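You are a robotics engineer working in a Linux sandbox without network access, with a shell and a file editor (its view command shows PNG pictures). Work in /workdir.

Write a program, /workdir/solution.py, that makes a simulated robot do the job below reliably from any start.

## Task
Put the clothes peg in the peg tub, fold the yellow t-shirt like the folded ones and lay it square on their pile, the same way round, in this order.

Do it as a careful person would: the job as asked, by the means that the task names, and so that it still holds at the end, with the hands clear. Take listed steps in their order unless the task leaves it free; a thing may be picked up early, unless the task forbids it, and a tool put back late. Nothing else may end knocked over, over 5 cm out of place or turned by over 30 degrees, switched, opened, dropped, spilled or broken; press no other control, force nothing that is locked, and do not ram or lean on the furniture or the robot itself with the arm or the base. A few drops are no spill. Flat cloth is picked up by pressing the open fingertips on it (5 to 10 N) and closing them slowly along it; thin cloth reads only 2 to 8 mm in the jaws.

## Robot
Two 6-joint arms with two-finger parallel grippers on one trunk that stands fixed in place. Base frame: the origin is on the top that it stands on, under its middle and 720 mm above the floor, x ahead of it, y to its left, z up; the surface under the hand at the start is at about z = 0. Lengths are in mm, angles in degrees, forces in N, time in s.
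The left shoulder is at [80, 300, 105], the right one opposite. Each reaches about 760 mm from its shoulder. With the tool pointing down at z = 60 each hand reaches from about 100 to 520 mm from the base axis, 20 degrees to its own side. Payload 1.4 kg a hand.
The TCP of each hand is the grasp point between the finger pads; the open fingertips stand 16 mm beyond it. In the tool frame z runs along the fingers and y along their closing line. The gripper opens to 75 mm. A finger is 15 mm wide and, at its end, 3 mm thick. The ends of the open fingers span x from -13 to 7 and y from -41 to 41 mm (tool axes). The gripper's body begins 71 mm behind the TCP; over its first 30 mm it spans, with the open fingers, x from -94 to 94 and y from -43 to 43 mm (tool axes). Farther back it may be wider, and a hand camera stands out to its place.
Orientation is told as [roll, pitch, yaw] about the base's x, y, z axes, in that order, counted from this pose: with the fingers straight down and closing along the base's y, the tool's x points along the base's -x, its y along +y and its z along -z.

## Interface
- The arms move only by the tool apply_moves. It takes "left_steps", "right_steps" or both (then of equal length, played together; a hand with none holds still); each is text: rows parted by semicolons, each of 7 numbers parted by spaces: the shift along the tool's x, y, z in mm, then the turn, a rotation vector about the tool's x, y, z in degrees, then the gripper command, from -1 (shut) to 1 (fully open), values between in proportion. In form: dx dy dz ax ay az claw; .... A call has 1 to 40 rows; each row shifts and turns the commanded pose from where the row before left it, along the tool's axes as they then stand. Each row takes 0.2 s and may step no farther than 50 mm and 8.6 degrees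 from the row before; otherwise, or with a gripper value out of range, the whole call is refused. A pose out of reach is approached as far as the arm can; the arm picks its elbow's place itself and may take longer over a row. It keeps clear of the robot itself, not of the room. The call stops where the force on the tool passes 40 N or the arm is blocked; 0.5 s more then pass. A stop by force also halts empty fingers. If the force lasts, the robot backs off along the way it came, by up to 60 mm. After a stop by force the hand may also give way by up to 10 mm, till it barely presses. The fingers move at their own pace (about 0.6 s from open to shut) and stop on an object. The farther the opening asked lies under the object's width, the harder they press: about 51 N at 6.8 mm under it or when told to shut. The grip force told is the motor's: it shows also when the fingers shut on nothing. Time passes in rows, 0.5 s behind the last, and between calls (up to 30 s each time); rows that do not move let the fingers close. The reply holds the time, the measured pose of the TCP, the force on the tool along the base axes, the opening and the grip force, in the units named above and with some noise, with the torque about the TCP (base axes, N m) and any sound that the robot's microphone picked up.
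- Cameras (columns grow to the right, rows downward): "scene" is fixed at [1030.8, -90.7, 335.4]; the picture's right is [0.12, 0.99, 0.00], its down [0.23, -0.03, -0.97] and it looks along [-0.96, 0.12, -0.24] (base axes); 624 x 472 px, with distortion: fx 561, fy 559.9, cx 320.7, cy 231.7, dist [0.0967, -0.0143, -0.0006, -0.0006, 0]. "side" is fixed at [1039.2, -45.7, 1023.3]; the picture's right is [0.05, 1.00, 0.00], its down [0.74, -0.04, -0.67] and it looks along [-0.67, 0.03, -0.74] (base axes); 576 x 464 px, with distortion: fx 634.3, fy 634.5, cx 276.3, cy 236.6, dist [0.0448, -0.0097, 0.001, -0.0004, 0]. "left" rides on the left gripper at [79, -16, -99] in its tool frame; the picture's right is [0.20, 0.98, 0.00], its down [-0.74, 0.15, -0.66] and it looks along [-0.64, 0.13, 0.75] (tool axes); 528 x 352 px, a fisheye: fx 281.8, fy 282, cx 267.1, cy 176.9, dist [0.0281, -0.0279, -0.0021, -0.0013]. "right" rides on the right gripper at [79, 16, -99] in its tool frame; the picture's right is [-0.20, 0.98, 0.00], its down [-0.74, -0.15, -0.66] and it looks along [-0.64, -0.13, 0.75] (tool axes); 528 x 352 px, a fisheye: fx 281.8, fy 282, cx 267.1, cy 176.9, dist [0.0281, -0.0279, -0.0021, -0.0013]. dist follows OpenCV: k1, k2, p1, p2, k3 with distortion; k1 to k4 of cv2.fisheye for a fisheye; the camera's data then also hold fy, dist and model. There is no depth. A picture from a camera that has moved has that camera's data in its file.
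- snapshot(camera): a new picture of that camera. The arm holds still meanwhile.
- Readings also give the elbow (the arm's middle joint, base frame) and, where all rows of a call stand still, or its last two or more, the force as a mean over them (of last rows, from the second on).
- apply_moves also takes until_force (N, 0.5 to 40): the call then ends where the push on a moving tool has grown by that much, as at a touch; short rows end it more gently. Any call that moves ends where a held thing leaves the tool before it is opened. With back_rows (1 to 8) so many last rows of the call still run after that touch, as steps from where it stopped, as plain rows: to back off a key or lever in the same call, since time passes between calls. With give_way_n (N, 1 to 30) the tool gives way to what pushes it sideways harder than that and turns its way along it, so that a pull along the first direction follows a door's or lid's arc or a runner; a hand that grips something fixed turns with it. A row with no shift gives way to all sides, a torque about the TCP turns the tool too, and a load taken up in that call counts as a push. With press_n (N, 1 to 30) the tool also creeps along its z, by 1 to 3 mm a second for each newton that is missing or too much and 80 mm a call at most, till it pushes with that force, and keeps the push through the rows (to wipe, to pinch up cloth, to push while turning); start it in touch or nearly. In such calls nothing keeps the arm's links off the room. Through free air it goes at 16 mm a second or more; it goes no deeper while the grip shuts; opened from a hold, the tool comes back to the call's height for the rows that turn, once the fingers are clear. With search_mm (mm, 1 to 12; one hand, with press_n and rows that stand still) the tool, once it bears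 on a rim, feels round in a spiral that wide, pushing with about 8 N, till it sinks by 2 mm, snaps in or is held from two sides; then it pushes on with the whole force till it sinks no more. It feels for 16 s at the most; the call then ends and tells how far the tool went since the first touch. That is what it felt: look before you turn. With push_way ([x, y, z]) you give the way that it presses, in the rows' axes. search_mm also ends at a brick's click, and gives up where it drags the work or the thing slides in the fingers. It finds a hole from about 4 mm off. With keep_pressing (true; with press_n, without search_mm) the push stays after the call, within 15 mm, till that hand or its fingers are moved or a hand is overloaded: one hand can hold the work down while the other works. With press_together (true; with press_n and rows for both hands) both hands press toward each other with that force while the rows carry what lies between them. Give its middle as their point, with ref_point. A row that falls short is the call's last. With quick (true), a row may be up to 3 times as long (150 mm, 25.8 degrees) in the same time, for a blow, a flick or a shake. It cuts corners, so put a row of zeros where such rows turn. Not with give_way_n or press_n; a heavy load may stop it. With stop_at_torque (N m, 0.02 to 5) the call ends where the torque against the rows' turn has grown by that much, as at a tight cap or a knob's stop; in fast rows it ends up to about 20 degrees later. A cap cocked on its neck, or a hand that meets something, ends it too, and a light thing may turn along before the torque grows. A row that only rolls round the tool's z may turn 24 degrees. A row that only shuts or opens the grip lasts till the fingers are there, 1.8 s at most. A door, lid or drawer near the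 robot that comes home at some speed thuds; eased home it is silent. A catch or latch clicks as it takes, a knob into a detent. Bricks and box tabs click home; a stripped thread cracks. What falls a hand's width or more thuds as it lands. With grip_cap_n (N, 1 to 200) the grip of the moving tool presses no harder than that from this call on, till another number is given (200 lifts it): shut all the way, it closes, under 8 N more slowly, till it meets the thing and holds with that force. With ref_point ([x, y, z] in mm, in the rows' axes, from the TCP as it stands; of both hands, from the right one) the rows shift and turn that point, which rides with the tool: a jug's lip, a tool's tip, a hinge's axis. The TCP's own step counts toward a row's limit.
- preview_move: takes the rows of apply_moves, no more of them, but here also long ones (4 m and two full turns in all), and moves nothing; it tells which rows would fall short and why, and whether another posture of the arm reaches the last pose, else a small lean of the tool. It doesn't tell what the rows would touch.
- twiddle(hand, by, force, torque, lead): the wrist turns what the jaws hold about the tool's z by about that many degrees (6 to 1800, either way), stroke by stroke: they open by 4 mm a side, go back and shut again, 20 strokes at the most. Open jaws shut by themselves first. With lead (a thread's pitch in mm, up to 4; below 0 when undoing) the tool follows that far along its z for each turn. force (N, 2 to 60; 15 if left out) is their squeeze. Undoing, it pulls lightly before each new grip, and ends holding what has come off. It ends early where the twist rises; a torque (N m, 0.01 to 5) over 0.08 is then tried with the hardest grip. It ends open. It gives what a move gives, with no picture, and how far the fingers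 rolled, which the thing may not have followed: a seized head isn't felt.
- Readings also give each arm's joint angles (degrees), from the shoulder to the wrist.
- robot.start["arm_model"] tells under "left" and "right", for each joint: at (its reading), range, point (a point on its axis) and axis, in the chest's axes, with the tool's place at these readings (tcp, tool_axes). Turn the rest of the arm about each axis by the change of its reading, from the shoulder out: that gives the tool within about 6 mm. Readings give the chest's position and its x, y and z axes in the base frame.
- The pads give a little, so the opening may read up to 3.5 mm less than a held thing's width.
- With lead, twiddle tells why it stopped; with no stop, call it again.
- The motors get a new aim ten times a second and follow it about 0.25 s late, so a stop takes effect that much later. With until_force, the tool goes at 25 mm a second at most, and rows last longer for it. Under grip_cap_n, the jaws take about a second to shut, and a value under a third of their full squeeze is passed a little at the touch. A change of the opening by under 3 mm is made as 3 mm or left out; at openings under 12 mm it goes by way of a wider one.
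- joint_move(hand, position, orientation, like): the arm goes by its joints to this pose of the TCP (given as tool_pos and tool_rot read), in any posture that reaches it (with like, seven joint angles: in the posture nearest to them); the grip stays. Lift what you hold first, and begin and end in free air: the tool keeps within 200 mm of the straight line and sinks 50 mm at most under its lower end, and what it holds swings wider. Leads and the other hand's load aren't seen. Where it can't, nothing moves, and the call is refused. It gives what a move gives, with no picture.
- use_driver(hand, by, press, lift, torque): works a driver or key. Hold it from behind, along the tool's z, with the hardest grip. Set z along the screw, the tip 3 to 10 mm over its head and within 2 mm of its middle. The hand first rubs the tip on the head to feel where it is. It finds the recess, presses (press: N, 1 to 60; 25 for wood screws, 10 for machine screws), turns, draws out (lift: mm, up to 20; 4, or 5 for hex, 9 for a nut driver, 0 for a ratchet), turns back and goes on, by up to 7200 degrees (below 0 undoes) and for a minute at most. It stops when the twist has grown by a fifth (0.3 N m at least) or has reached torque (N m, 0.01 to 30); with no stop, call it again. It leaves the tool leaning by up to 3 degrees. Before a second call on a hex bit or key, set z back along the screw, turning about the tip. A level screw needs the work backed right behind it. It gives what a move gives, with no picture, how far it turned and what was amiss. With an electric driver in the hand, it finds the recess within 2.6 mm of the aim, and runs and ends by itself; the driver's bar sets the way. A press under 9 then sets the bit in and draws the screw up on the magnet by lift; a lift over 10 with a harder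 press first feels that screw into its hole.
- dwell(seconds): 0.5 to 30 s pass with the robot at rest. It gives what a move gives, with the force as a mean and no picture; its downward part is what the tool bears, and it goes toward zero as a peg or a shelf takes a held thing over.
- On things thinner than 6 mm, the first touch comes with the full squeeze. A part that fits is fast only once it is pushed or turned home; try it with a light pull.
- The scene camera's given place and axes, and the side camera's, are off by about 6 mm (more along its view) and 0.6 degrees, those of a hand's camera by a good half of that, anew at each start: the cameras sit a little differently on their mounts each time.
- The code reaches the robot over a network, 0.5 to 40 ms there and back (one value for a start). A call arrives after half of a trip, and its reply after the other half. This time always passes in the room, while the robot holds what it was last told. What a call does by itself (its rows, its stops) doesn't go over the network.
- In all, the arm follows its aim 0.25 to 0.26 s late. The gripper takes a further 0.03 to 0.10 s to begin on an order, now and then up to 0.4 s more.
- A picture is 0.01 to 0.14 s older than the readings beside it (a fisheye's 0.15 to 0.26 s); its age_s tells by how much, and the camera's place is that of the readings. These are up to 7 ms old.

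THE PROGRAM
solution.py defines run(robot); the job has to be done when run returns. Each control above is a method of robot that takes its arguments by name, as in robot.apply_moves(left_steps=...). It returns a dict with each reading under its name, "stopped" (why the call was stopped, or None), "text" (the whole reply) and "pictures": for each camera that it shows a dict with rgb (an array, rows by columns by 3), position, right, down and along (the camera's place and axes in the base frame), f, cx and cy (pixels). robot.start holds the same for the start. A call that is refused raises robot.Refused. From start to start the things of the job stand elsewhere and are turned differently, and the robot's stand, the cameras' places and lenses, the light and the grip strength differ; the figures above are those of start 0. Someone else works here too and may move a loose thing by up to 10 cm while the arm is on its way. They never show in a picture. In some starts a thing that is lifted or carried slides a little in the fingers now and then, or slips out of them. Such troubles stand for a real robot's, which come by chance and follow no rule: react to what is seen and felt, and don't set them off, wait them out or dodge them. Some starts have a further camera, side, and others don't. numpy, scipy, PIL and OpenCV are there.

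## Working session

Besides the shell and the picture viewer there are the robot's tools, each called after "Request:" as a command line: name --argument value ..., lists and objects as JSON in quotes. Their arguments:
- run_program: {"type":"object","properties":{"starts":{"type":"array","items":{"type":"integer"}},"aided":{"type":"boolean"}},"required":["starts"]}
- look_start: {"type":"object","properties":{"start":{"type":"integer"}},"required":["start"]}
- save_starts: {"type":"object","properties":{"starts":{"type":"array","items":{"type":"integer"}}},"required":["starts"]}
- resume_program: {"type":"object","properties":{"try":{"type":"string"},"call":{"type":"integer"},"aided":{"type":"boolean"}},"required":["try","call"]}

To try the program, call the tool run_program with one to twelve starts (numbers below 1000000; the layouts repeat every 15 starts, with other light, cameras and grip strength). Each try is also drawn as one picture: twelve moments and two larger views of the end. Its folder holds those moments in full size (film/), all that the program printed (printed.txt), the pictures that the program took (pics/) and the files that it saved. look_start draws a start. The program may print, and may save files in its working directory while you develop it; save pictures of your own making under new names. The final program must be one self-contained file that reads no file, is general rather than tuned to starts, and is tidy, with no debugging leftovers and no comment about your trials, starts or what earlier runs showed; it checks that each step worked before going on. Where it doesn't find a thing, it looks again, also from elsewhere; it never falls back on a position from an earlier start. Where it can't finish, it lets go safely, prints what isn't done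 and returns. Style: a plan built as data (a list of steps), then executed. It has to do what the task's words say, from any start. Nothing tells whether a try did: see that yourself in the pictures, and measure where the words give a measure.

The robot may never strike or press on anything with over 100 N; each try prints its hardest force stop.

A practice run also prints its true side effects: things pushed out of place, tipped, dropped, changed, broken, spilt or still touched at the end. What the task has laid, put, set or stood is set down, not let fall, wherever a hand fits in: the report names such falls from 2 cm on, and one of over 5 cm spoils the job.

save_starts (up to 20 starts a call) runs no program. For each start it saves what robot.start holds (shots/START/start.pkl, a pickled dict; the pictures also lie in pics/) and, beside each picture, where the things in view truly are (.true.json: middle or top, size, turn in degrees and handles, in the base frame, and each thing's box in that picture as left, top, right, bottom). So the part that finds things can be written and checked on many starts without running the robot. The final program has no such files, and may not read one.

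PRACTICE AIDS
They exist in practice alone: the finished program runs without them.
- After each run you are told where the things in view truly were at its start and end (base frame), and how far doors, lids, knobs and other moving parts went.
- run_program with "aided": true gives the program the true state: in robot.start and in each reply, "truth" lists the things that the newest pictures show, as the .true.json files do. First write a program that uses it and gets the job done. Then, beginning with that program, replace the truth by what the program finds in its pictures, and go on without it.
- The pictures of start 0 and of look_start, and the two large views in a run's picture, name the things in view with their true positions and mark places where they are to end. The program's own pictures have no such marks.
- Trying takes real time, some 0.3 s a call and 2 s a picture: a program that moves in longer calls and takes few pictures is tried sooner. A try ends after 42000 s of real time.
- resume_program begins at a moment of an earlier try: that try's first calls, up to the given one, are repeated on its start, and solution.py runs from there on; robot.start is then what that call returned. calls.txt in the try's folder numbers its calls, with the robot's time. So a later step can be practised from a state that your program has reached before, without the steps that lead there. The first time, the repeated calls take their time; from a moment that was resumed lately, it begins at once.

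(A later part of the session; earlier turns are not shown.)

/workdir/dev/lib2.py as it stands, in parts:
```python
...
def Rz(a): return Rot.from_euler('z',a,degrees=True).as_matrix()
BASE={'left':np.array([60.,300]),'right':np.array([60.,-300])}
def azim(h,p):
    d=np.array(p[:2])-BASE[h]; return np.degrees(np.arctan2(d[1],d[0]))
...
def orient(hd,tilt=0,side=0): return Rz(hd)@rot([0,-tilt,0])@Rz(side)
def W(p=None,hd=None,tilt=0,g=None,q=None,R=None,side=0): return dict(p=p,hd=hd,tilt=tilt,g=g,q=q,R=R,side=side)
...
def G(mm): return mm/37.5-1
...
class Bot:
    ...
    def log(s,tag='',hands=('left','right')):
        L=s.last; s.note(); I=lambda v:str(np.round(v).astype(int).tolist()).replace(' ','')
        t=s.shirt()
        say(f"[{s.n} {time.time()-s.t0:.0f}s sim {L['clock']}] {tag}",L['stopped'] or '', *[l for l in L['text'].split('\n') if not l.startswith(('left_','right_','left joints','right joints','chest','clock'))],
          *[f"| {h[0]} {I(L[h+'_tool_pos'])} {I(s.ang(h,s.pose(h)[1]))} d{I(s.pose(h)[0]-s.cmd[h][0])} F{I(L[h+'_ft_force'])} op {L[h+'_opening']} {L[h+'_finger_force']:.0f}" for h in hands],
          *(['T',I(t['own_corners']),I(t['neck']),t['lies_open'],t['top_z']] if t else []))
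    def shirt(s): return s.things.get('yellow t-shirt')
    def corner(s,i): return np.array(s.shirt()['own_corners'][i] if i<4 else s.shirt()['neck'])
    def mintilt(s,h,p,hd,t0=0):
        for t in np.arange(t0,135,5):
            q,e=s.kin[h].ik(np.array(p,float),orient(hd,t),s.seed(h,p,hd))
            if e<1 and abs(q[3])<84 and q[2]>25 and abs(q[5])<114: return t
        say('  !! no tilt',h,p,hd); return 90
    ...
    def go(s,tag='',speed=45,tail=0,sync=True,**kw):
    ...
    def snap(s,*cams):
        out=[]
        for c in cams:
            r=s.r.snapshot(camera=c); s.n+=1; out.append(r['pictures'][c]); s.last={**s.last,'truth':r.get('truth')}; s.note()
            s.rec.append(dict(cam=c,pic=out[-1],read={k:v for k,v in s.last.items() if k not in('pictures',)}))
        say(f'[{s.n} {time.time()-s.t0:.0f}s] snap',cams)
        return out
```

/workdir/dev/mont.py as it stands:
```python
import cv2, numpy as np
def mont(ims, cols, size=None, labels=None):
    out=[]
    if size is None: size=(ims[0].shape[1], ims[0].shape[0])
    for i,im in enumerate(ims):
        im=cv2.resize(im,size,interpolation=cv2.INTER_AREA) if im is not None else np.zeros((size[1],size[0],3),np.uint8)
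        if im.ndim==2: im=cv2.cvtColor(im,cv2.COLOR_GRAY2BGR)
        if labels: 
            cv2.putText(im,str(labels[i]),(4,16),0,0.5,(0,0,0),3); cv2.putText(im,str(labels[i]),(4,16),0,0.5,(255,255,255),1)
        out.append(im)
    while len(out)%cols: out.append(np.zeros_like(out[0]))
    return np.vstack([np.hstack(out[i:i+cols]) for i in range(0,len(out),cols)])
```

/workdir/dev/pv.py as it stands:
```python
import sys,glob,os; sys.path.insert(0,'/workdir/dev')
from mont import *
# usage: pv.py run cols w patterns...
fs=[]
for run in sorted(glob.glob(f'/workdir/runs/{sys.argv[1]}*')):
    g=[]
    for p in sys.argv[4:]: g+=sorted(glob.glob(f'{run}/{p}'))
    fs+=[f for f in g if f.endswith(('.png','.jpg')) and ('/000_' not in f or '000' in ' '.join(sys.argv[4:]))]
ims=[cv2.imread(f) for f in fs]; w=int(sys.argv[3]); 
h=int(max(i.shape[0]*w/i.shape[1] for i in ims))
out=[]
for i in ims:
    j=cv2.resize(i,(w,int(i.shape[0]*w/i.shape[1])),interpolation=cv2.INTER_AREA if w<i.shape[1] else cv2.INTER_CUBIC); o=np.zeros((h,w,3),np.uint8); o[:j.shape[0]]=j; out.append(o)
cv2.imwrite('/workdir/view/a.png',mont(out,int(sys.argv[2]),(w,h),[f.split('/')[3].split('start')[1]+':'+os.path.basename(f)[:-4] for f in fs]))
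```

Request:
run_program --starts '[18]' --aided true

```text
start 18: the program ran to its end; ended at 100 s after 81 calls; force stops 0; side effects: none; picture: runs/010_start18/film.png
truly, at the start (base frame, mm): clothes peg middle [292.0, -249.0, 9.0], turned -141.0 degrees; tub top [304.0, -72.0, 4.0], turned 103.0 degrees; yellow t-shirt middle [313.0, 272.0, 26.0], its own corners (two of the hem, then the upper outer ends) [[365.0, 302.0, 6.0], [345.0, 252.0, 2.0], [300.0, 304.0, 1.0], [333.0, 128.0, 7.0]], the middle of its top edge [278.0, 229.0, 2.0], 20% lying open; price sign middle [363.0, -535.0, 48.0], turned 90.0 degrees; coin plate middle [415.0, -535.0, 38.0], turned 90.0 degrees; parts block middle [383.0, -535.0, 24.0], turned 90.0 degrees; chute plate middle [475.0, -535.0, 35.0], turned 90.0 degrees; centre rod middle [310.0, -535.0, 70.0], turned 90.0 degrees; peg tub middle [304.0, -72.0, 25.0], turned 103.0 degrees; folded yellow t-shirt middle [198.0, 532.0, 52.0], turned 85.0 degrees; folded yellow t-shirt middle [194.0, 530.0, 31.0], turned 86.0 degrees; dosing wheel middle [213.0, -535.0, 21.0], turned 90.0 degrees; folded yellow t-shirt middle [200.0, 538.0, 10.0], turned 83.0 degrees; coin box middle [392.0, -661.0, 51.0], turned 105.0 degrees; domed lid middle [248.0, -665.0, 24.0], turned 90.0 degrees
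truly, at the end (base frame, mm): clothes peg middle [292.0, -249.0, 9.0], turned -141.0 degrees; tub top [304.0, -72.0, 4.0], turned 103.0 degrees; yellow t-shirt middle [313.0, 272.0, 26.0], its own corners (two of the hem, then the upper outer ends) [[365.0, 302.0, 6.0], [345.0, 252.0, 2.0], [300.0, 304.0, 1.0], [333.0, 128.0, 7.0]], the middle of its top edge [278.0, 229.0, 2.0], 20% lying open; peg tub middle [304.0, -72.0, 25.0], turned 103.0 degrees; folded yellow t-shirt middle [198.0, 532.0, 52.0], turned 85.0 degrees; folded yellow t-shirt middle [194.0, 530.0, 31.0], turned 86.0 degrees; folded yellow t-shirt middle [200.0, 538.0, 10.0], turned 83.0 degrees
left (110, 100) 28:29/1 23:23/-0 18:19/1 13:18/5 8:18/10 3:18/14 -2:18/18 press [108.1, 101.3, 18.2] 5.8 t1.7 rest 18.2 5.9 up 93.6
left (490, 380) 28:24/1 23:20/1 18:17/1 13:16/4 8:15/5 3:15/8 -2:15/10 press [487.9, 379.8, 15.6] 3.4 t1.7 rest 15.7 1.4 up 87.2
right (480, -300) 28:27/0 23:21/0 18:17/1 13:17/4 8:17/6 3:16/9 -2:16/12 press [479.7, -299.0, 16.6] 4.8 t1.7 rest 16.7 4.0 up 85.2
right (110, -130) 28:28/1 23:23/1 18:19/4 13:19/8 8:19/12 3:18/18 -2:18/24 press [109.0, -130.7, 18.9] 8.1 t1.8 rest 18.9 6.8 up 91.8
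right (480, 40) 28:26/1 23:22/0 18:20/4 13:20/6 8:19/6 3:19/7 -2:19/9 press [479.4, 36.9, 19.7] 3.2 t1.7 rest 19.7 3.8 up 92.4
right (480, 40) 28:26/-1 23:22/1 18:21/4 13:21/4 8:21/8 3:20/7 -2:20/7 press [480.3, 39.0, 21.3] 4.2 t1.7 rest 21.2 4.4 up 87.2
 the shoulder); short by 33.0 mm and 1.0 degrees)
right_tool_pos: [480.9, 40.1, 172.9]
right_tool_rot: [-6.9, -39.4, 91.9]
right_ft_force: [1.0, 0.9, 0.8]
right_wrist_torque: [0.04, -0.02, 0.02]
right_opening: 40.0
right_finger_force: 0.0
right_joint angles: [33.7, 53.5, 0.0, 19.1, 77.9, 61.9, -48.2]
right_elbow: [253.0, -170.9, 262.0]
left joints allow a turn about the tool's z of: [120.0, -130.0]
chest position: [0.2, -0.0, 104.8]
chest axes: [[1.0, 0.0, 0.0], [0.0, 1.0, 0.0], [0.0, 0.0, 1.0]] None dict_keys(['stopped', 'text', 'clock', 'left_tool_pos', 'left_tool_rot', 'left_ft_force', 'left_wrist_torque', 'left_opening', 'left_finger_force', 'left_joint angles', 'left_elbow', 'left hand out of reach, approached as far as the arm can', 'right_tool_pos', 'right_tool_rot', 'right_ft_force', 'right_wrist_torque', 'right_opening', 'right_finger_force', 'right_joint angles', 'right_elbow', "left joints allow a turn about the tool's z of", 'chest position', 'chest axes', 'truth', 'pictures'])
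```

```bash
cd /workdir; cat > dev/lib3.py <<'E'
PARK={'left':[-45,-20,70,70,90,0],'right':[-45,-20,70,70,90,0]}
LOOK=[[16,-12,72,82,60,92],[42,-8,72,82,80,100]]
def near_heading(h,p,hd,period=180,pref=None):
    a=azim(h,p) if pref is None else pref
    return a+(hd-a+period/2)%period-period/2
def tipway(b,h,xy,hd,z=0):
    t=max(b.mintilt(h,(xy[0],xy[1],z+70),hd),b.mintilt(h,(xy[0],xy[1],z+15),hd)); R=orient(hd,t)
    return np.array([xy[0],xy[1],z])-R@[0,0,16]+[0,0,7*np.sin(np.radians(t))],t
def pinch(b,grabs,op=36,force=6,z=0):
    up={};down={};close={}
    for h,(xy,hd) in grabs.items():
        p,t=tipway(b,h,xy,hd,z); r=np.linalg.norm(np.array(xy[:2])-BASE[h]); k=np.interp(r,[180,420,560],[1.1,.55,.35])
        up[h]=[W(p+[0,0,110],hd,t,G(op)),W(p+[0,0,45],hd,t)]
        down[h]=[W(p+[0,0,8],hd,t),W(p-[0,0,force/k],hd,t)]
        close[h]=[W(g=G(op*f)) for f in (.6,.25,0)]
    b.go('over',**up)
    b.go('down',**down,sync=False,speed=25)
    b.go('close',**close,sync=False)
def look(b,h='left',n=1):
    for q in LOOK[:n]:
        b.go('look',**{h:[W(q=q)]},tail=2); b.snap(h)
def peg_and_tub(b,ypark=-300):
    h='right'; P=b.things['clothes peg']; T=b.things['peg tub']
    p=np.array(P['centre']); hd=near_heading(h,p,P['yaw'])
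    b.go('peg',right=[W((*p[:2],130),hd,0,G(55)),W((*p[:2],60),hd)],left=[W(q=PARK['left'])]*2)
    b.go('peg',right=[W((*p[:2],19),hd)],speed=25)
    b.go('grip',right=[W(g=-1)],grip_cap_n=15)
    t=np.array(T['centre']); hd2=near_heading(h,t,T['yaw'],90)
    b.go('carry',right=[W((*p[:2],100),hd),W((*t[:2],100),hd2)])
    b.go('lower',right=[W((*t[:2],26),hd2)],speed=25)
    b.go('open',right=[W(g=G(45)),W((*t[:2],100),hd2)])
    if t[1]>ypark+20:
        d=Rz(hd2)@[0,56,0]; g=t+d; goal=np.array([np.clip(t[0],240,380),ypark,0])+d
        b.go('tub',right=[W((*g[:2],100),hd2,0,G(30)),W((*g[:2],45),hd2)])
        b.go('grip',right=[W(g=-1)],grip_cap_n=25)
        b.go('move',right=[W((*g[:2],52),hd2),W((*goal[:2],52),hd2),W((*goal[:2],44),hd2)],speed=25)
        b.go('open',right=[W(g=G(30)),W((*goal[:2],120),hd2)],grip_cap_n=200)
def inward(a,b_,d):
    v=(b_-a)[:2]; return a[:2]+v/np.linalg.norm(v)*d
def ang(v): return np.degrees(np.arctan2(v[1],v[0]))
E
cat > dev/e7.py <<'E'
def run(robot):
    b=Bot(robot); b.log('start')
    peg_and_tub(b)
    b.go('cap',right=[W()],grip_cap_n=200)
    c=b.corner(3); m=np.array(b.shirt()['centre']); xy=inward(c,m,20)
    pinch(b,{'right':(xy,ang(m-c)-50)},op=45)
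    b.go('lift',right=[W((*xy,150),'r'),W((xy[0],xy[1]+20,400),'r',60),W((330,130,570),'r',100)],tail=2)
    b.snap('side','scene')
    b.go('lay',right=[W((330,60,470),'r',80),W((330,-200,200),30,30)],tail=1)
    look(b); b.snap('side')
    c=b.corner(2); xy=inward(c,b.corner(4),20)
    pinch(b,{'left':(xy,azim('left',xy))},op=45)
    b.go('lift',left=[W((*xy,100),'r'),W((470,270,420),0,60)],right=[W((330,-200,220),30,30),W((470,-160,420),20,60)],tail=2)
    b.snap('side','scene')
    b.go('lay',left=[W((430,270,330),0,50),W((170,270,35),0,10)],right=[W((430,-160,330),20,50),W((170,-160,35),20,10)])
    b.go('open',left=[W(g=G(40)),W((170,270,130),0)],right=[W(g=G(40)),W((170,-160,130),20)])
    b.go('away',right=[W(q=PARK['right'])])
    look(b); b.snap('side')
    s=inward(b.corner(3),b.corner(2),18); c=b.corner(0); hh=inward(c,b.corner(4),22)
    pinch(b,{'right':(s,near_heading('right',s,ang(b.corner(2)-b.corner(3)))),'left':(hh,near_heading('left',hh,ang(b.corner(1)-c)))})
    b.go('lift',right=[W((*s,120),'r'),W((330,-180,350),'r',50),W((470,-170,540),15,100)],left=[W((*hh,120),'r'),W((450,100,300),'r',50),W((490,170,460),-15,80)],tail=3)
    b.snap('side','scene')
    print(b.shirt())
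E
cat dev/lib2.py dev/lib3.py dev/e7.py > solution.py
```

```text
(no output)
```

Request:
run_program --starts '[15,12,18]' --aided true

```text
start 15: the program ran to its end; ended at 75 s after 39 calls; force stops 0; side effects: st tee is still touched; picture: runs/011_start15/film.png
truly, at the start (base frame, mm): clothes peg middle [438.0, -93.0, 9.0], turned 17.0 degrees; tub top [285.0, -222.0, 4.0], turned 76.0 degrees; yellow t-shirt middle [300.0, 235.0, 26.0], its own corners (two of the hem, then the upper outer ends) [[351.0, 266.0, 6.0], [332.0, 216.0, 2.0], [285.0, 267.0, 1.0], [324.0, 91.0, 7.0]], the middle of its top edge [266.0, 191.0, 2.0], 21% lying open; peg tub middle [285.0, -222.0, 25.0], turned 76.0 degrees; price sign middle [363.0, -535.0, 48.0], turned 90.0 degrees; coin plate middle [415.0, -535.0, 38.0], turned 90.0 degrees; parts block middle [383.0, -535.0, 24.0], turned 90.0 degrees; centre rod middle [310.0, -535.0, 70.0], turned 90.0 degrees; chute plate middle [475.0, -535.0, 35.0], turned 90.0 degrees; dosing wheel middle [213.0, -535.0, 21.0], turned 90.0 degrees; folded yellow t-shirt middle [216.0, 572.0, 31.0], turned 102.0 degrees; folded yellow t-shirt middle [222.0, 584.0, 52.0], turned 101.0 degrees; folded yellow t-shirt middle [220.0, 579.0, 10.0], turned 99.0 degrees; coin box middle [392.0, -661.0, 51.0], turned 105.0 degrees; domed lid middle [248.0, -665.0, 24.0], turned 90.0 degrees
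truly, at the end (base frame, mm): clothes peg middle [279.0, -291.0, 13.0], turned -18.0 degrees; tub top [285.0, -292.0, 4.0], turned 73.0 degrees; yellow t-shirt middle [472.0, -58.0, 340.0], its own corners (two of the hem, then the upper outer ends) [[517.0, 156.0, 456.0], [495.0, 121.0, 126.0], [448.0, -165.0, 117.0], [471.0, -149.0, 521.0]], the middle of its top edge [530.0, -140.0, 368.0], 11% lying open
{'name': 'yellow t-shirt', 'centre': [472.0, -58.0, 340.0], 'corners': [[489.0, 163.0, 407.0], [416.0, -163.0, 121.0], [550.0, -125.0, 314.0], [509.0, 171.0, 403.0]], 'top_z': 579.0, 'own_corners': [[517.0, 156.0, 456.0], [496.0, 121.0, 126.0], [448.0, -165.0, 117.0], [471.0, -149.0, 521.0]], 'lies_open': 0.11, 'neck': [530.0, -140.0, 368.0]}

start 12: the program ran to its end; ended at 67 s after 39 calls; force stops 0; side effects: none; picture: runs/011_start12/film.png
truly, at the start (base frame, mm): clothes peg middle [420.0, -144.0, 9.0], turned -140.0 degrees; tub top [239.0, -137.0, 4.0], turned 77.0 degrees; yellow t-shirt middle [257.0, 174.0, 26.0], its own corners (two of the hem, then the upper outer ends) [[303.0, 212.0, 6.0], [292.0, 160.0, 2.0], [238.0, 203.0, 1.0], [302.0, 35.0, 7.0]], the middle of its top edge [230.0, 126.0, 2.0], 20% lying open; peg tub middle [239.0, -137.0, 25.0], turned 77.0 degrees; price sign middle [363.0, -535.0, 48.0], turned 90.0 degrees; coin plate middle [415.0, -535.0, 38.0], turned 90.0 degrees; parts block middle [383.0, -535.0, 24.0], turned 90.0 degrees; centre rod middle [310.0, -535.0, 70.0], turned 90.0 degrees; chute plate middle [475.0, -535.0, 35.0], turned 90.0 degrees; dosing wheel middle [213.0, -535.0, 21.0], turned 90.0 degrees; folded yellow t-shirt middle [204.0, 546.0, 31.0], turned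 112.0 degrees; folded yellow t-shirt middle [208.0, 552.0, 52.0], turned 111.0 degrees; folded yellow t-shirt middle [207.0, 551.0, 10.0], turned 109.0 degrees; coin box middle [392.0, -661.0, 51.0], turned 105.0 degrees; domed lid middle [248.0, -665.0, 24.0], turned 90.0 degrees
truly, at the end (base frame, mm): clothes peg middle [242.0, -292.0, 13.0], turned -104.0 degrees; tub top [245.0, -295.0, 4.0], turned 79.0 degrees; yellow t-shirt middle [323.0, -147.0, 26.0], its own corners (two of the hem, then the upper outer ends) [[381.0, -151.0, 52.0], [463.0, -113.0, 15.0], [350.0, -122.0, 1.0], [180.0, -154.0, 1.0]], the middle of its top edge [426.0, -172.0, 32.0], 18% lying open; peg tub middle [245.0, -295.0, 25.0], turned 79.0 degrees; centre rod middle [310.0, -535.0, 70.0], turned 90.0 degrees; dosing wheel middle [213.0, -535.0, 21.0], turned 90.0 degrees; price sign middle [363.0, -535.0, 48.0], turned 90.0 degrees; coin plate middle [415.0, -535.0, 38.0], turned 90.0 degrees; parts block middle [383.0, -535.0, 24.0], turned 90.0 degrees; chute plate middle [475.0, -535.0, 35.0], turned 90.0 degrees
{'name': 'yellow t-shirt', 'centre': [323.0, -147.0, 26.0], 'corners': [[173.0, -151.0, 14.0], [218.0, -222.0, 8.0], [415.0, -198.0, 1.0], [467.0, -110.0, 5.0]], 'top_z': 79.0, 'own_corners': [[381.0, -151.0, 52.0], [463.0, -113.0, 15.0], [350.0, -122.0, 1.0], [180.0, -154.0, 1.0]], 'lies_open': 0.18, 'neck': [426.0, -172.0, 32.0]}

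start 18: the program ran to its end; ended at 80 s after 39 calls; force stops 0; side effects: st tee is still touched; picture: runs/011_start18/film.png
truly, at the start (base frame, mm): clothes peg middle [292.0, -249.0, 9.0], turned -141.0 degrees; tub top [304.0, -72.0, 4.0], turned 103.0 degrees; yellow t-shirt middle [313.0, 272.0, 26.0], its own corners (two of the hem, then the upper outer ends) [[365.0, 302.0, 6.0], [345.0, 252.0, 2.0], [300.0, 304.0, 1.0], [333.0, 128.0, 7.0]], the middle of its top edge [278.0, 229.0, 2.0], 20% lying open; price sign middle [363.0, -535.0, 48.0], turned 90.0 degrees; coin plate middle [415.0, -535.0, 38.0], turned 90.0 degrees; parts block middle [383.0, -535.0, 24.0], turned 90.0 degrees; chute plate middle [475.0, -535.0, 35.0], turned 90.0 degrees; centre rod middle [310.0, -535.0, 70.0], turned 90.0 degrees; peg tub middle [304.0, -72.0, 25.0], turned 103.0 degrees; folded yellow t-shirt middle [198.0, 532.0, 52.0], turned 85.0 degrees; folded yellow t-shirt middle [194.0, 530.0, 31.0], turned 86.0 degrees; dosing wheel middle [213.0, -535.0, 21.0], turned 90.0 degrees; folded yellow t-shirt middle [200.0, 538.0, 10.0], turned 83.0 degrees; coin box middle [392.0, -661.0, 51.0], turned 105.0 degrees; domed lid middle [248.0, -665.0, 24.0], turned 90.0 degrees
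truly, at the end (base frame, mm): clothes peg middle [311.0, -302.0, 13.0], turned -169.0 degrees; tub top [305.0, -300.0, 4.0], turned 101.0 degrees; yellow t-shirt middle [481.0, -55.0, 329.0], its own corners (two of the hem, then the upper outer ends) [[507.0, 155.0, 474.0], [523.0, 143.0, 135.0], [423.0, -166.0, 92.0], [482.0, -157.0, 519.0]], the middle of its top edge [537.0, -138.0, 337.0], 13% lying open
{'name': 'yellow t-shirt', 'centre': [481.0, -55.0, 329.0], 'corners': [[415.0, -167.0, 107.0], [543.0, -164.0, 284.0], [530.0, 147.0, 174.0], [481.0, 158.0, 437.0]], 'top_z': 564.0, 'own_corners': [[507.0, 155.0, 474.0], [523.0, 143.0, 135.0], [423.0, -166.0, 92.0], [482.0, -157.0, 519.0]], 'lies_open': 0.13, 'neck': [537.0, -138.0, 337.0]}
```

```bash
cd /workdir; python3 dev/pv.py 011 6 320 'pics/*side.png' 'pics/*left.png'; cut -c1-230 runs/011_start15/log.txt | tail -n +12
```

```text
[11 19s sim 18.6] cap  | r [298,-246,111] [-14,0] d[0,0,0] F[-1,0,-2] op 29.7 0 T [[351,266,6],[332,216,2],[285,267,1],[324,91,7]] [266,191,2] 0.21 80.0
[12 25s sim 21.2] over  | r [318,113,67] [50,11] d[-1,4,5] F[7,11,2] op 44.5 0 T [[351,266,6],[332,216,2],[285,267,1],[324,91,7]] [266,191,2] 0.21 80.0
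[13 42s sim 22.4] down  | r [319,111,20] [49,12] d[0,3,17] F[3,6,7] op 44.5 0 T [[352,267,6],[331,216,2],[285,267,1],[330,95,0]] [267,191,2] 0.21 80.0
[14 154s sim 28.9] close  | r [321,111,20] [50,12] d[2,2,16] F[-1,-2,5] op 3.1 20 T [[352,267,6],[332,216,2],[285,267,1],[317,110,0]] [267,190,2] 0.21 80.0
[15 217s sim 32.9] lift  | r [332,128,564] [58,101] d[3,-2,-5] F[-1,-1,-2] op 3.1 19 T [[318,189,221],[357,160,63],[286,157,114],[333,145,562]] [360,93,368] 0.13 598.0
[17 219s] snap ('side', 'scene')
[18 301s sim 36.1] lay  | r [338,-194,202] [30,32] d[8,6,2] F[0,1,1] op 3.1 18 T [[328,61,12],[369,138,1],[297,115,1],[338,-197,182]] [310,-106,2] 0.29 207.0
[19 405s sim 39.7] look  | l [285,112,385] [76,-37] d[0,3,1] F[0,1,1] op 75.0 0 T [[328,61,12],[369,138,1],[297,115,1],[338,-197,182]] [310,-106,2] 0.29 207.0
[20 407s] snap ('left',)
[21 408s] snap ('side',)
[22 471s sim 43.8] over  | l [293,96,64] [-41,0] d[-5,1,3] F[0,1,2] op 45.1 0 T [[328,61,12],[369,138,1],[297,115,1],[338,-197,181]] [310,-106,2] 0.29 206.0
[23 493s sim 44.9] down  | l [300,95,21] [-41,0] d[2,0,12] F[2,-1,12] op 44.8 0 T [[328,62,10],[369,138,1],[297,115,0],[338,-197,181]] [309,-105,2] 0.29 206.0
[24 542s sim 46.6] close  | l [302,97,22] [-41,0] d[3,2,13] F[0,0,9] op 7.0 51 T [[335,66,13],[366,135,1],[291,112,1],[338,-197,181]] [306,-89,2] 0.27 206.0
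[25 627s sim 50.0] lift  | l [473,249,412] [-4,59] d[3,-21,-8] F[-1,-3,-2] op 6.7 51 | r [464,-148,421] [23,62] d[-6,12,1] F[1,3,2] op 3.1 19 T [[509,33,120],[520,266,174],[492,247,381],[471,-145,408]] [503,82,326] 0.14 447.0
[27 630s] snap ('side', 'scene')
[28 714s sim 53.1] lay  left hand out of reach, approached as far as the arm can: row 12 (row 12: the arm would meet the robot's body; short by 33.0 mm and 3.0 degrees) | l [195,263,66] [2,14] d[25,-7,31] F[2,-3,1] op 6.4 51 | r [
[29 737s sim 54.8] open  | l [169,275,126] [2,0] d[-1,5,-4] F[-2,2,-3] op 39.5 0 | r [162,-175,124] [19,-4] d[-8,-15,-6] F[1,-1,-2] op 40.3 0 T [[446,23,2],[423,301,2],[182,249,1],[168,-125,2]] [246,98,2] 0.54 59.0
[30 739s sim 57.8] away  | r [247,-490,390] [-45,59] d[0,-3,-8] F[3,0,8] op 40.3 0 T [[446,23,2],[423,301,2],[182,249,1],[168,-125,2]] [246,98,2] 0.54 59.0
[31 742s sim 60.9] look  | l [286,110,382] [76,-37] d[1,1,-2] F[0,0,-2] op 39.5 0 T [[446,23,2],[423,301,2],[182,249,1],[168,-125,2]] [246,98,2] 0.54 59.0
[32 742s] snap ('left',)
[33 743s] snap ('side',)
[34 747s sim 66.2] over  | l [423,30,68] [-85,5] d[-2,-3,6] F[9,-7,3] op 35.6 0 | r [172,-106,66] [88,0] d[4,1,4] F[0,1,3] op 36.1 0 T [[446,23,2],[423,301,2],[182,249,1],[168,-125,2]] [246,98,2] 0.54 59.0
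[35 756s sim 67.3] down  | l [423,32,19] [-85,5] d[-2,0,15] F[5,-5,10] op 35.3 0 | r [169,-108,19] [88,0] d[0,0,9] F[1,2,10] op 36.1 0 T [[442,20,1],[423,301,2],[182,249,1],[168,-125,1]] [246,98,2] 0.54 59.0
[36 788s sim 69.7] close  | l [426,32,20] [-85,5] d[0,0,15] F[-1,-1,6] op 2.8 51 | r [172,-108,19] [89,-1] d[3,-1,9] F[1,-1,8] op 3.1 46 T [[430,18,1],[423,301,2],[182,249,1],[162,-126,5]] [247,99,2] 0.54 59.0
[37 864s sim 75.0] lift  | l [491,164,453] [-17,79] d[1,-6,-7] F[-1,0,0] op 2.8 51 | r [468,-161,530] [17,98] d[-2,9,-10] F[1,2,0] op 3.1 46 T [[517,156,456],[498,121,126],[447,-167,118],[471,-149,521]] [528,-141,368] 0.11 579.0
[39 866s] snap ('side', 'scene')
```

View /workdir/view/a.png

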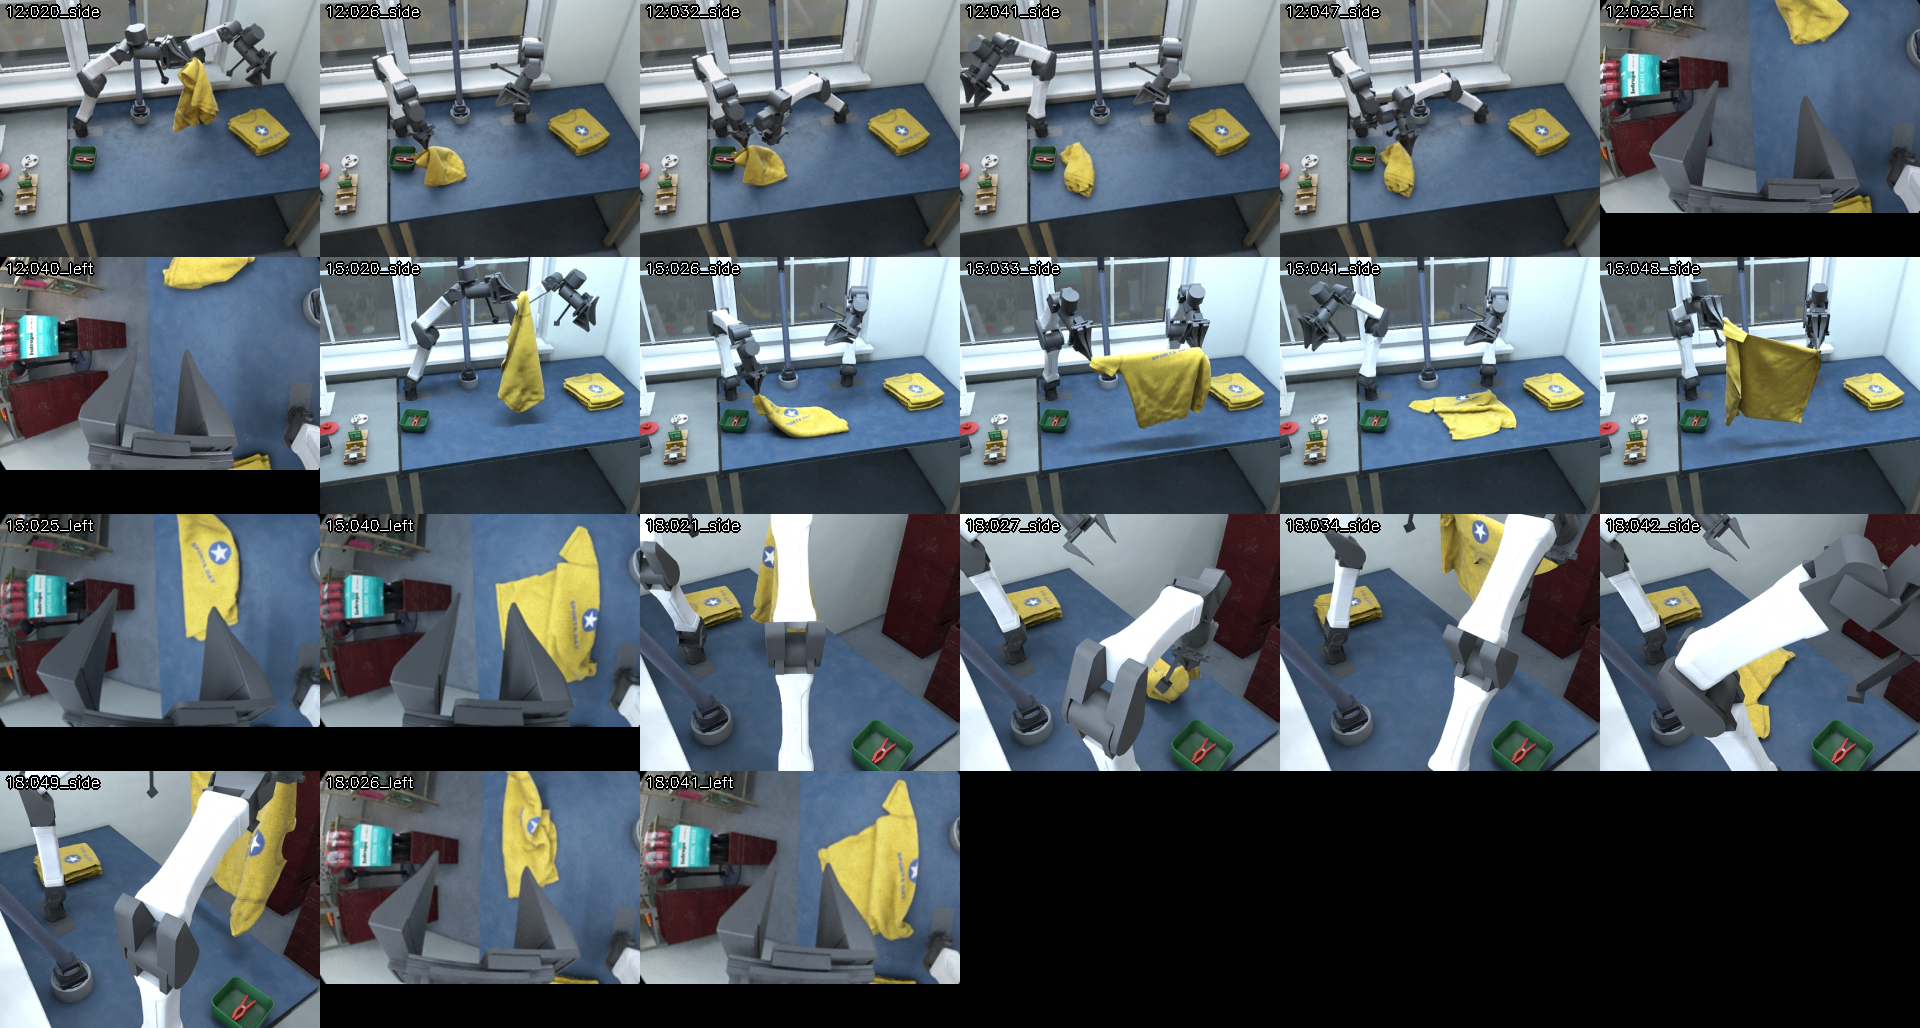

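```bash
cd /workdir; ls dev runs; python3 dev/pv.py 011_start1[58] 3 600 'pics/04[7-9]*.png' 'pics/05*.png' 'pics/03[3-5]_scene.png'; grep -E 'down|close|lift' runs/011_start12/log.txt | head -4 | cut -c1-220;  grep -E 'down|close|lift|lay' runs/011_start18/log.txt | cut -c1-250
```

```text
dev:
cam.py
chk1.py
e1.py
e2.py
e3.py
e4.py
e5.py
e6.py
e7.py
kin.py
lib0.py
lib1.py
lib2.py
lib3.py
looks.py
mont.py
pv.py

runs:
002_start14
003_start15
004_start15
005_start15
006_start15
007_start11
007_start15
007_start8
008_start15
009_start12
009_start15
009_start18
010_start18
011_start12
011_start15
011_start18
[13 49s sim 23.0] down  | r [294,54,23] [58,1] d[-2,0,18] F[5,7,10] op 44.7 0 T [[303,212,6],[292,160,2],[238,203,1],[302,36,1]] [230,125,2] 0.2 81.0
[14 175s sim 29.7] close  | r [293,56,23] [58,1] d[-3,1,18] F[-1,-2,6] op 3.6 12 T [[305,210,6],[292,159,2],[239,202,1],[280,48,1]] [232,122,2] 0.2 80.0
[15 248s sim 33.9] lift  | r [331,133,558] [58,101] d[1,3,-12] F[1,0,1] op 3.3 11 T [[383,199,423],[376,223,311],[277,145,216],[331,153,551]] [360,136,329] 0.11 596.0
[23 437s sim 45.4] down  left hand out of reach, approached as far as the arm can: row 1 (row 1: the arm would meet the other arm; short by 22.0 mm and 3.0 degrees) | l [287,-50,152] [-44,11] d[-7,11,147] F[0,1,0] op 45.
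[13 40s sim 24.2] down  | r [332,153,22] [48,23] d[5,9,20] F[5,8,8] op 44.8 0 T [[366,305,6],[343,256,2],[299,304,1],[336,139,6]] [279,231,2] 0.2 80.0
[14 83s sim 26.7] close  | r [330,155,22] [48,23] d[4,11,19] F[0,1,5] op 3.2 55 T [[366,305,6],[344,255,2],[300,304,1],[329,147,4]] [279,229,2] 0.2 79.0
[15 141s sim 30.5] lift  | r [332,132,560] [58,101] d[2,2,-9] F[0,0,-1] op 3.2 55 T [[298,142,197],[363,164,35],[302,202,73],[336,146,546]] [340,107,313] 0.14 575.0
[18 191s sim 33.7] lay  | r [336,-191,203] [30,32] d[6,9,3] F[0,1,0] op 3.0 55 T [[314,-7,2],[360,124,2],[321,142,1],[332,-193,187]] [325,-88,3] 0.27 201.0
[23 337s sim 42.4] down  | l [321,120,22] [-35,0] d[0,-2,14] F[5,-3,11] op 45.0 0 T [[313,-7,2],[360,124,2],[320,142,1],[332,-194,187]] [324,-87,3] 0.27 201.0
[24 490s sim 48.7] close  | l [322,120,22] [-34,1] d[1,-2,13] F[1,0,8] op 6.8 29 T [[310,-4,4],[359,117,2],[312,132,1],[332,-194,187]] [322,-85,3] 0.26 201.0
[25 571s sim 52.1] lift  | l [472,260,414] [-2,59] d[2,-10,-6] F[-1,-1,0] op 6.4 27 | r [472,-160,419] [21,62] d[2,0,-1] F[0,1,0] op 3.0 55 T [[507,57,128],[480,276,218],[491,260,392],[473,-157,402]] [505,83,291] 0.14 451.0
[28 632s sim 55.3] lay  left hand out of reach, approached as far as the arm can: row 12 (row 12: the arm would meet the robot's body; short by 33.0 mm and 3.0 degrees) | l [197,265,62] [1,14] d[27,-5,28] F[-2,2,-1] op 6.4 26 | r [171,-148,38] [19,11
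[35 668s sim 69.1] down  | l [434,58,17] [-64,5] d[2,-2,12] F[7,-4,11] op 36.4 0 | r [177,-144,18] [88,0] d[1,2,7] F[0,1,11] op 35.8 0 T [[458,56,1],[337,293,2],[194,285,1],[174,-162,5]] [266,74,2] 0.51 57.0
[36 750s sim 75.6] close  | l [435,58,17] [-64,6] d[3,-2,12] F[0,0,5] op 4.0 35 | r [183,-144,18] [88,0] d[6,2,7] F[-1,-1,9] op 3.6 37 T [[443,40,1],[337,294,2],[194,285,1],[185,-161,9]] [268,74,2] 0.51 57.0
[37 816s sim 80.4] lift  | l [492,162,452] [-16,79] d[2,-8,-8] F[0,-2,1] op 4.0 35 | r [471,-164,532] [17,98] d[1,6,-8] F[0,0,-1] op 3.6 36 T [[507,155,474],[524,143,135],[423,-167,92],[482,-157,519]] [537,-138,337] 0.12 564.0
```

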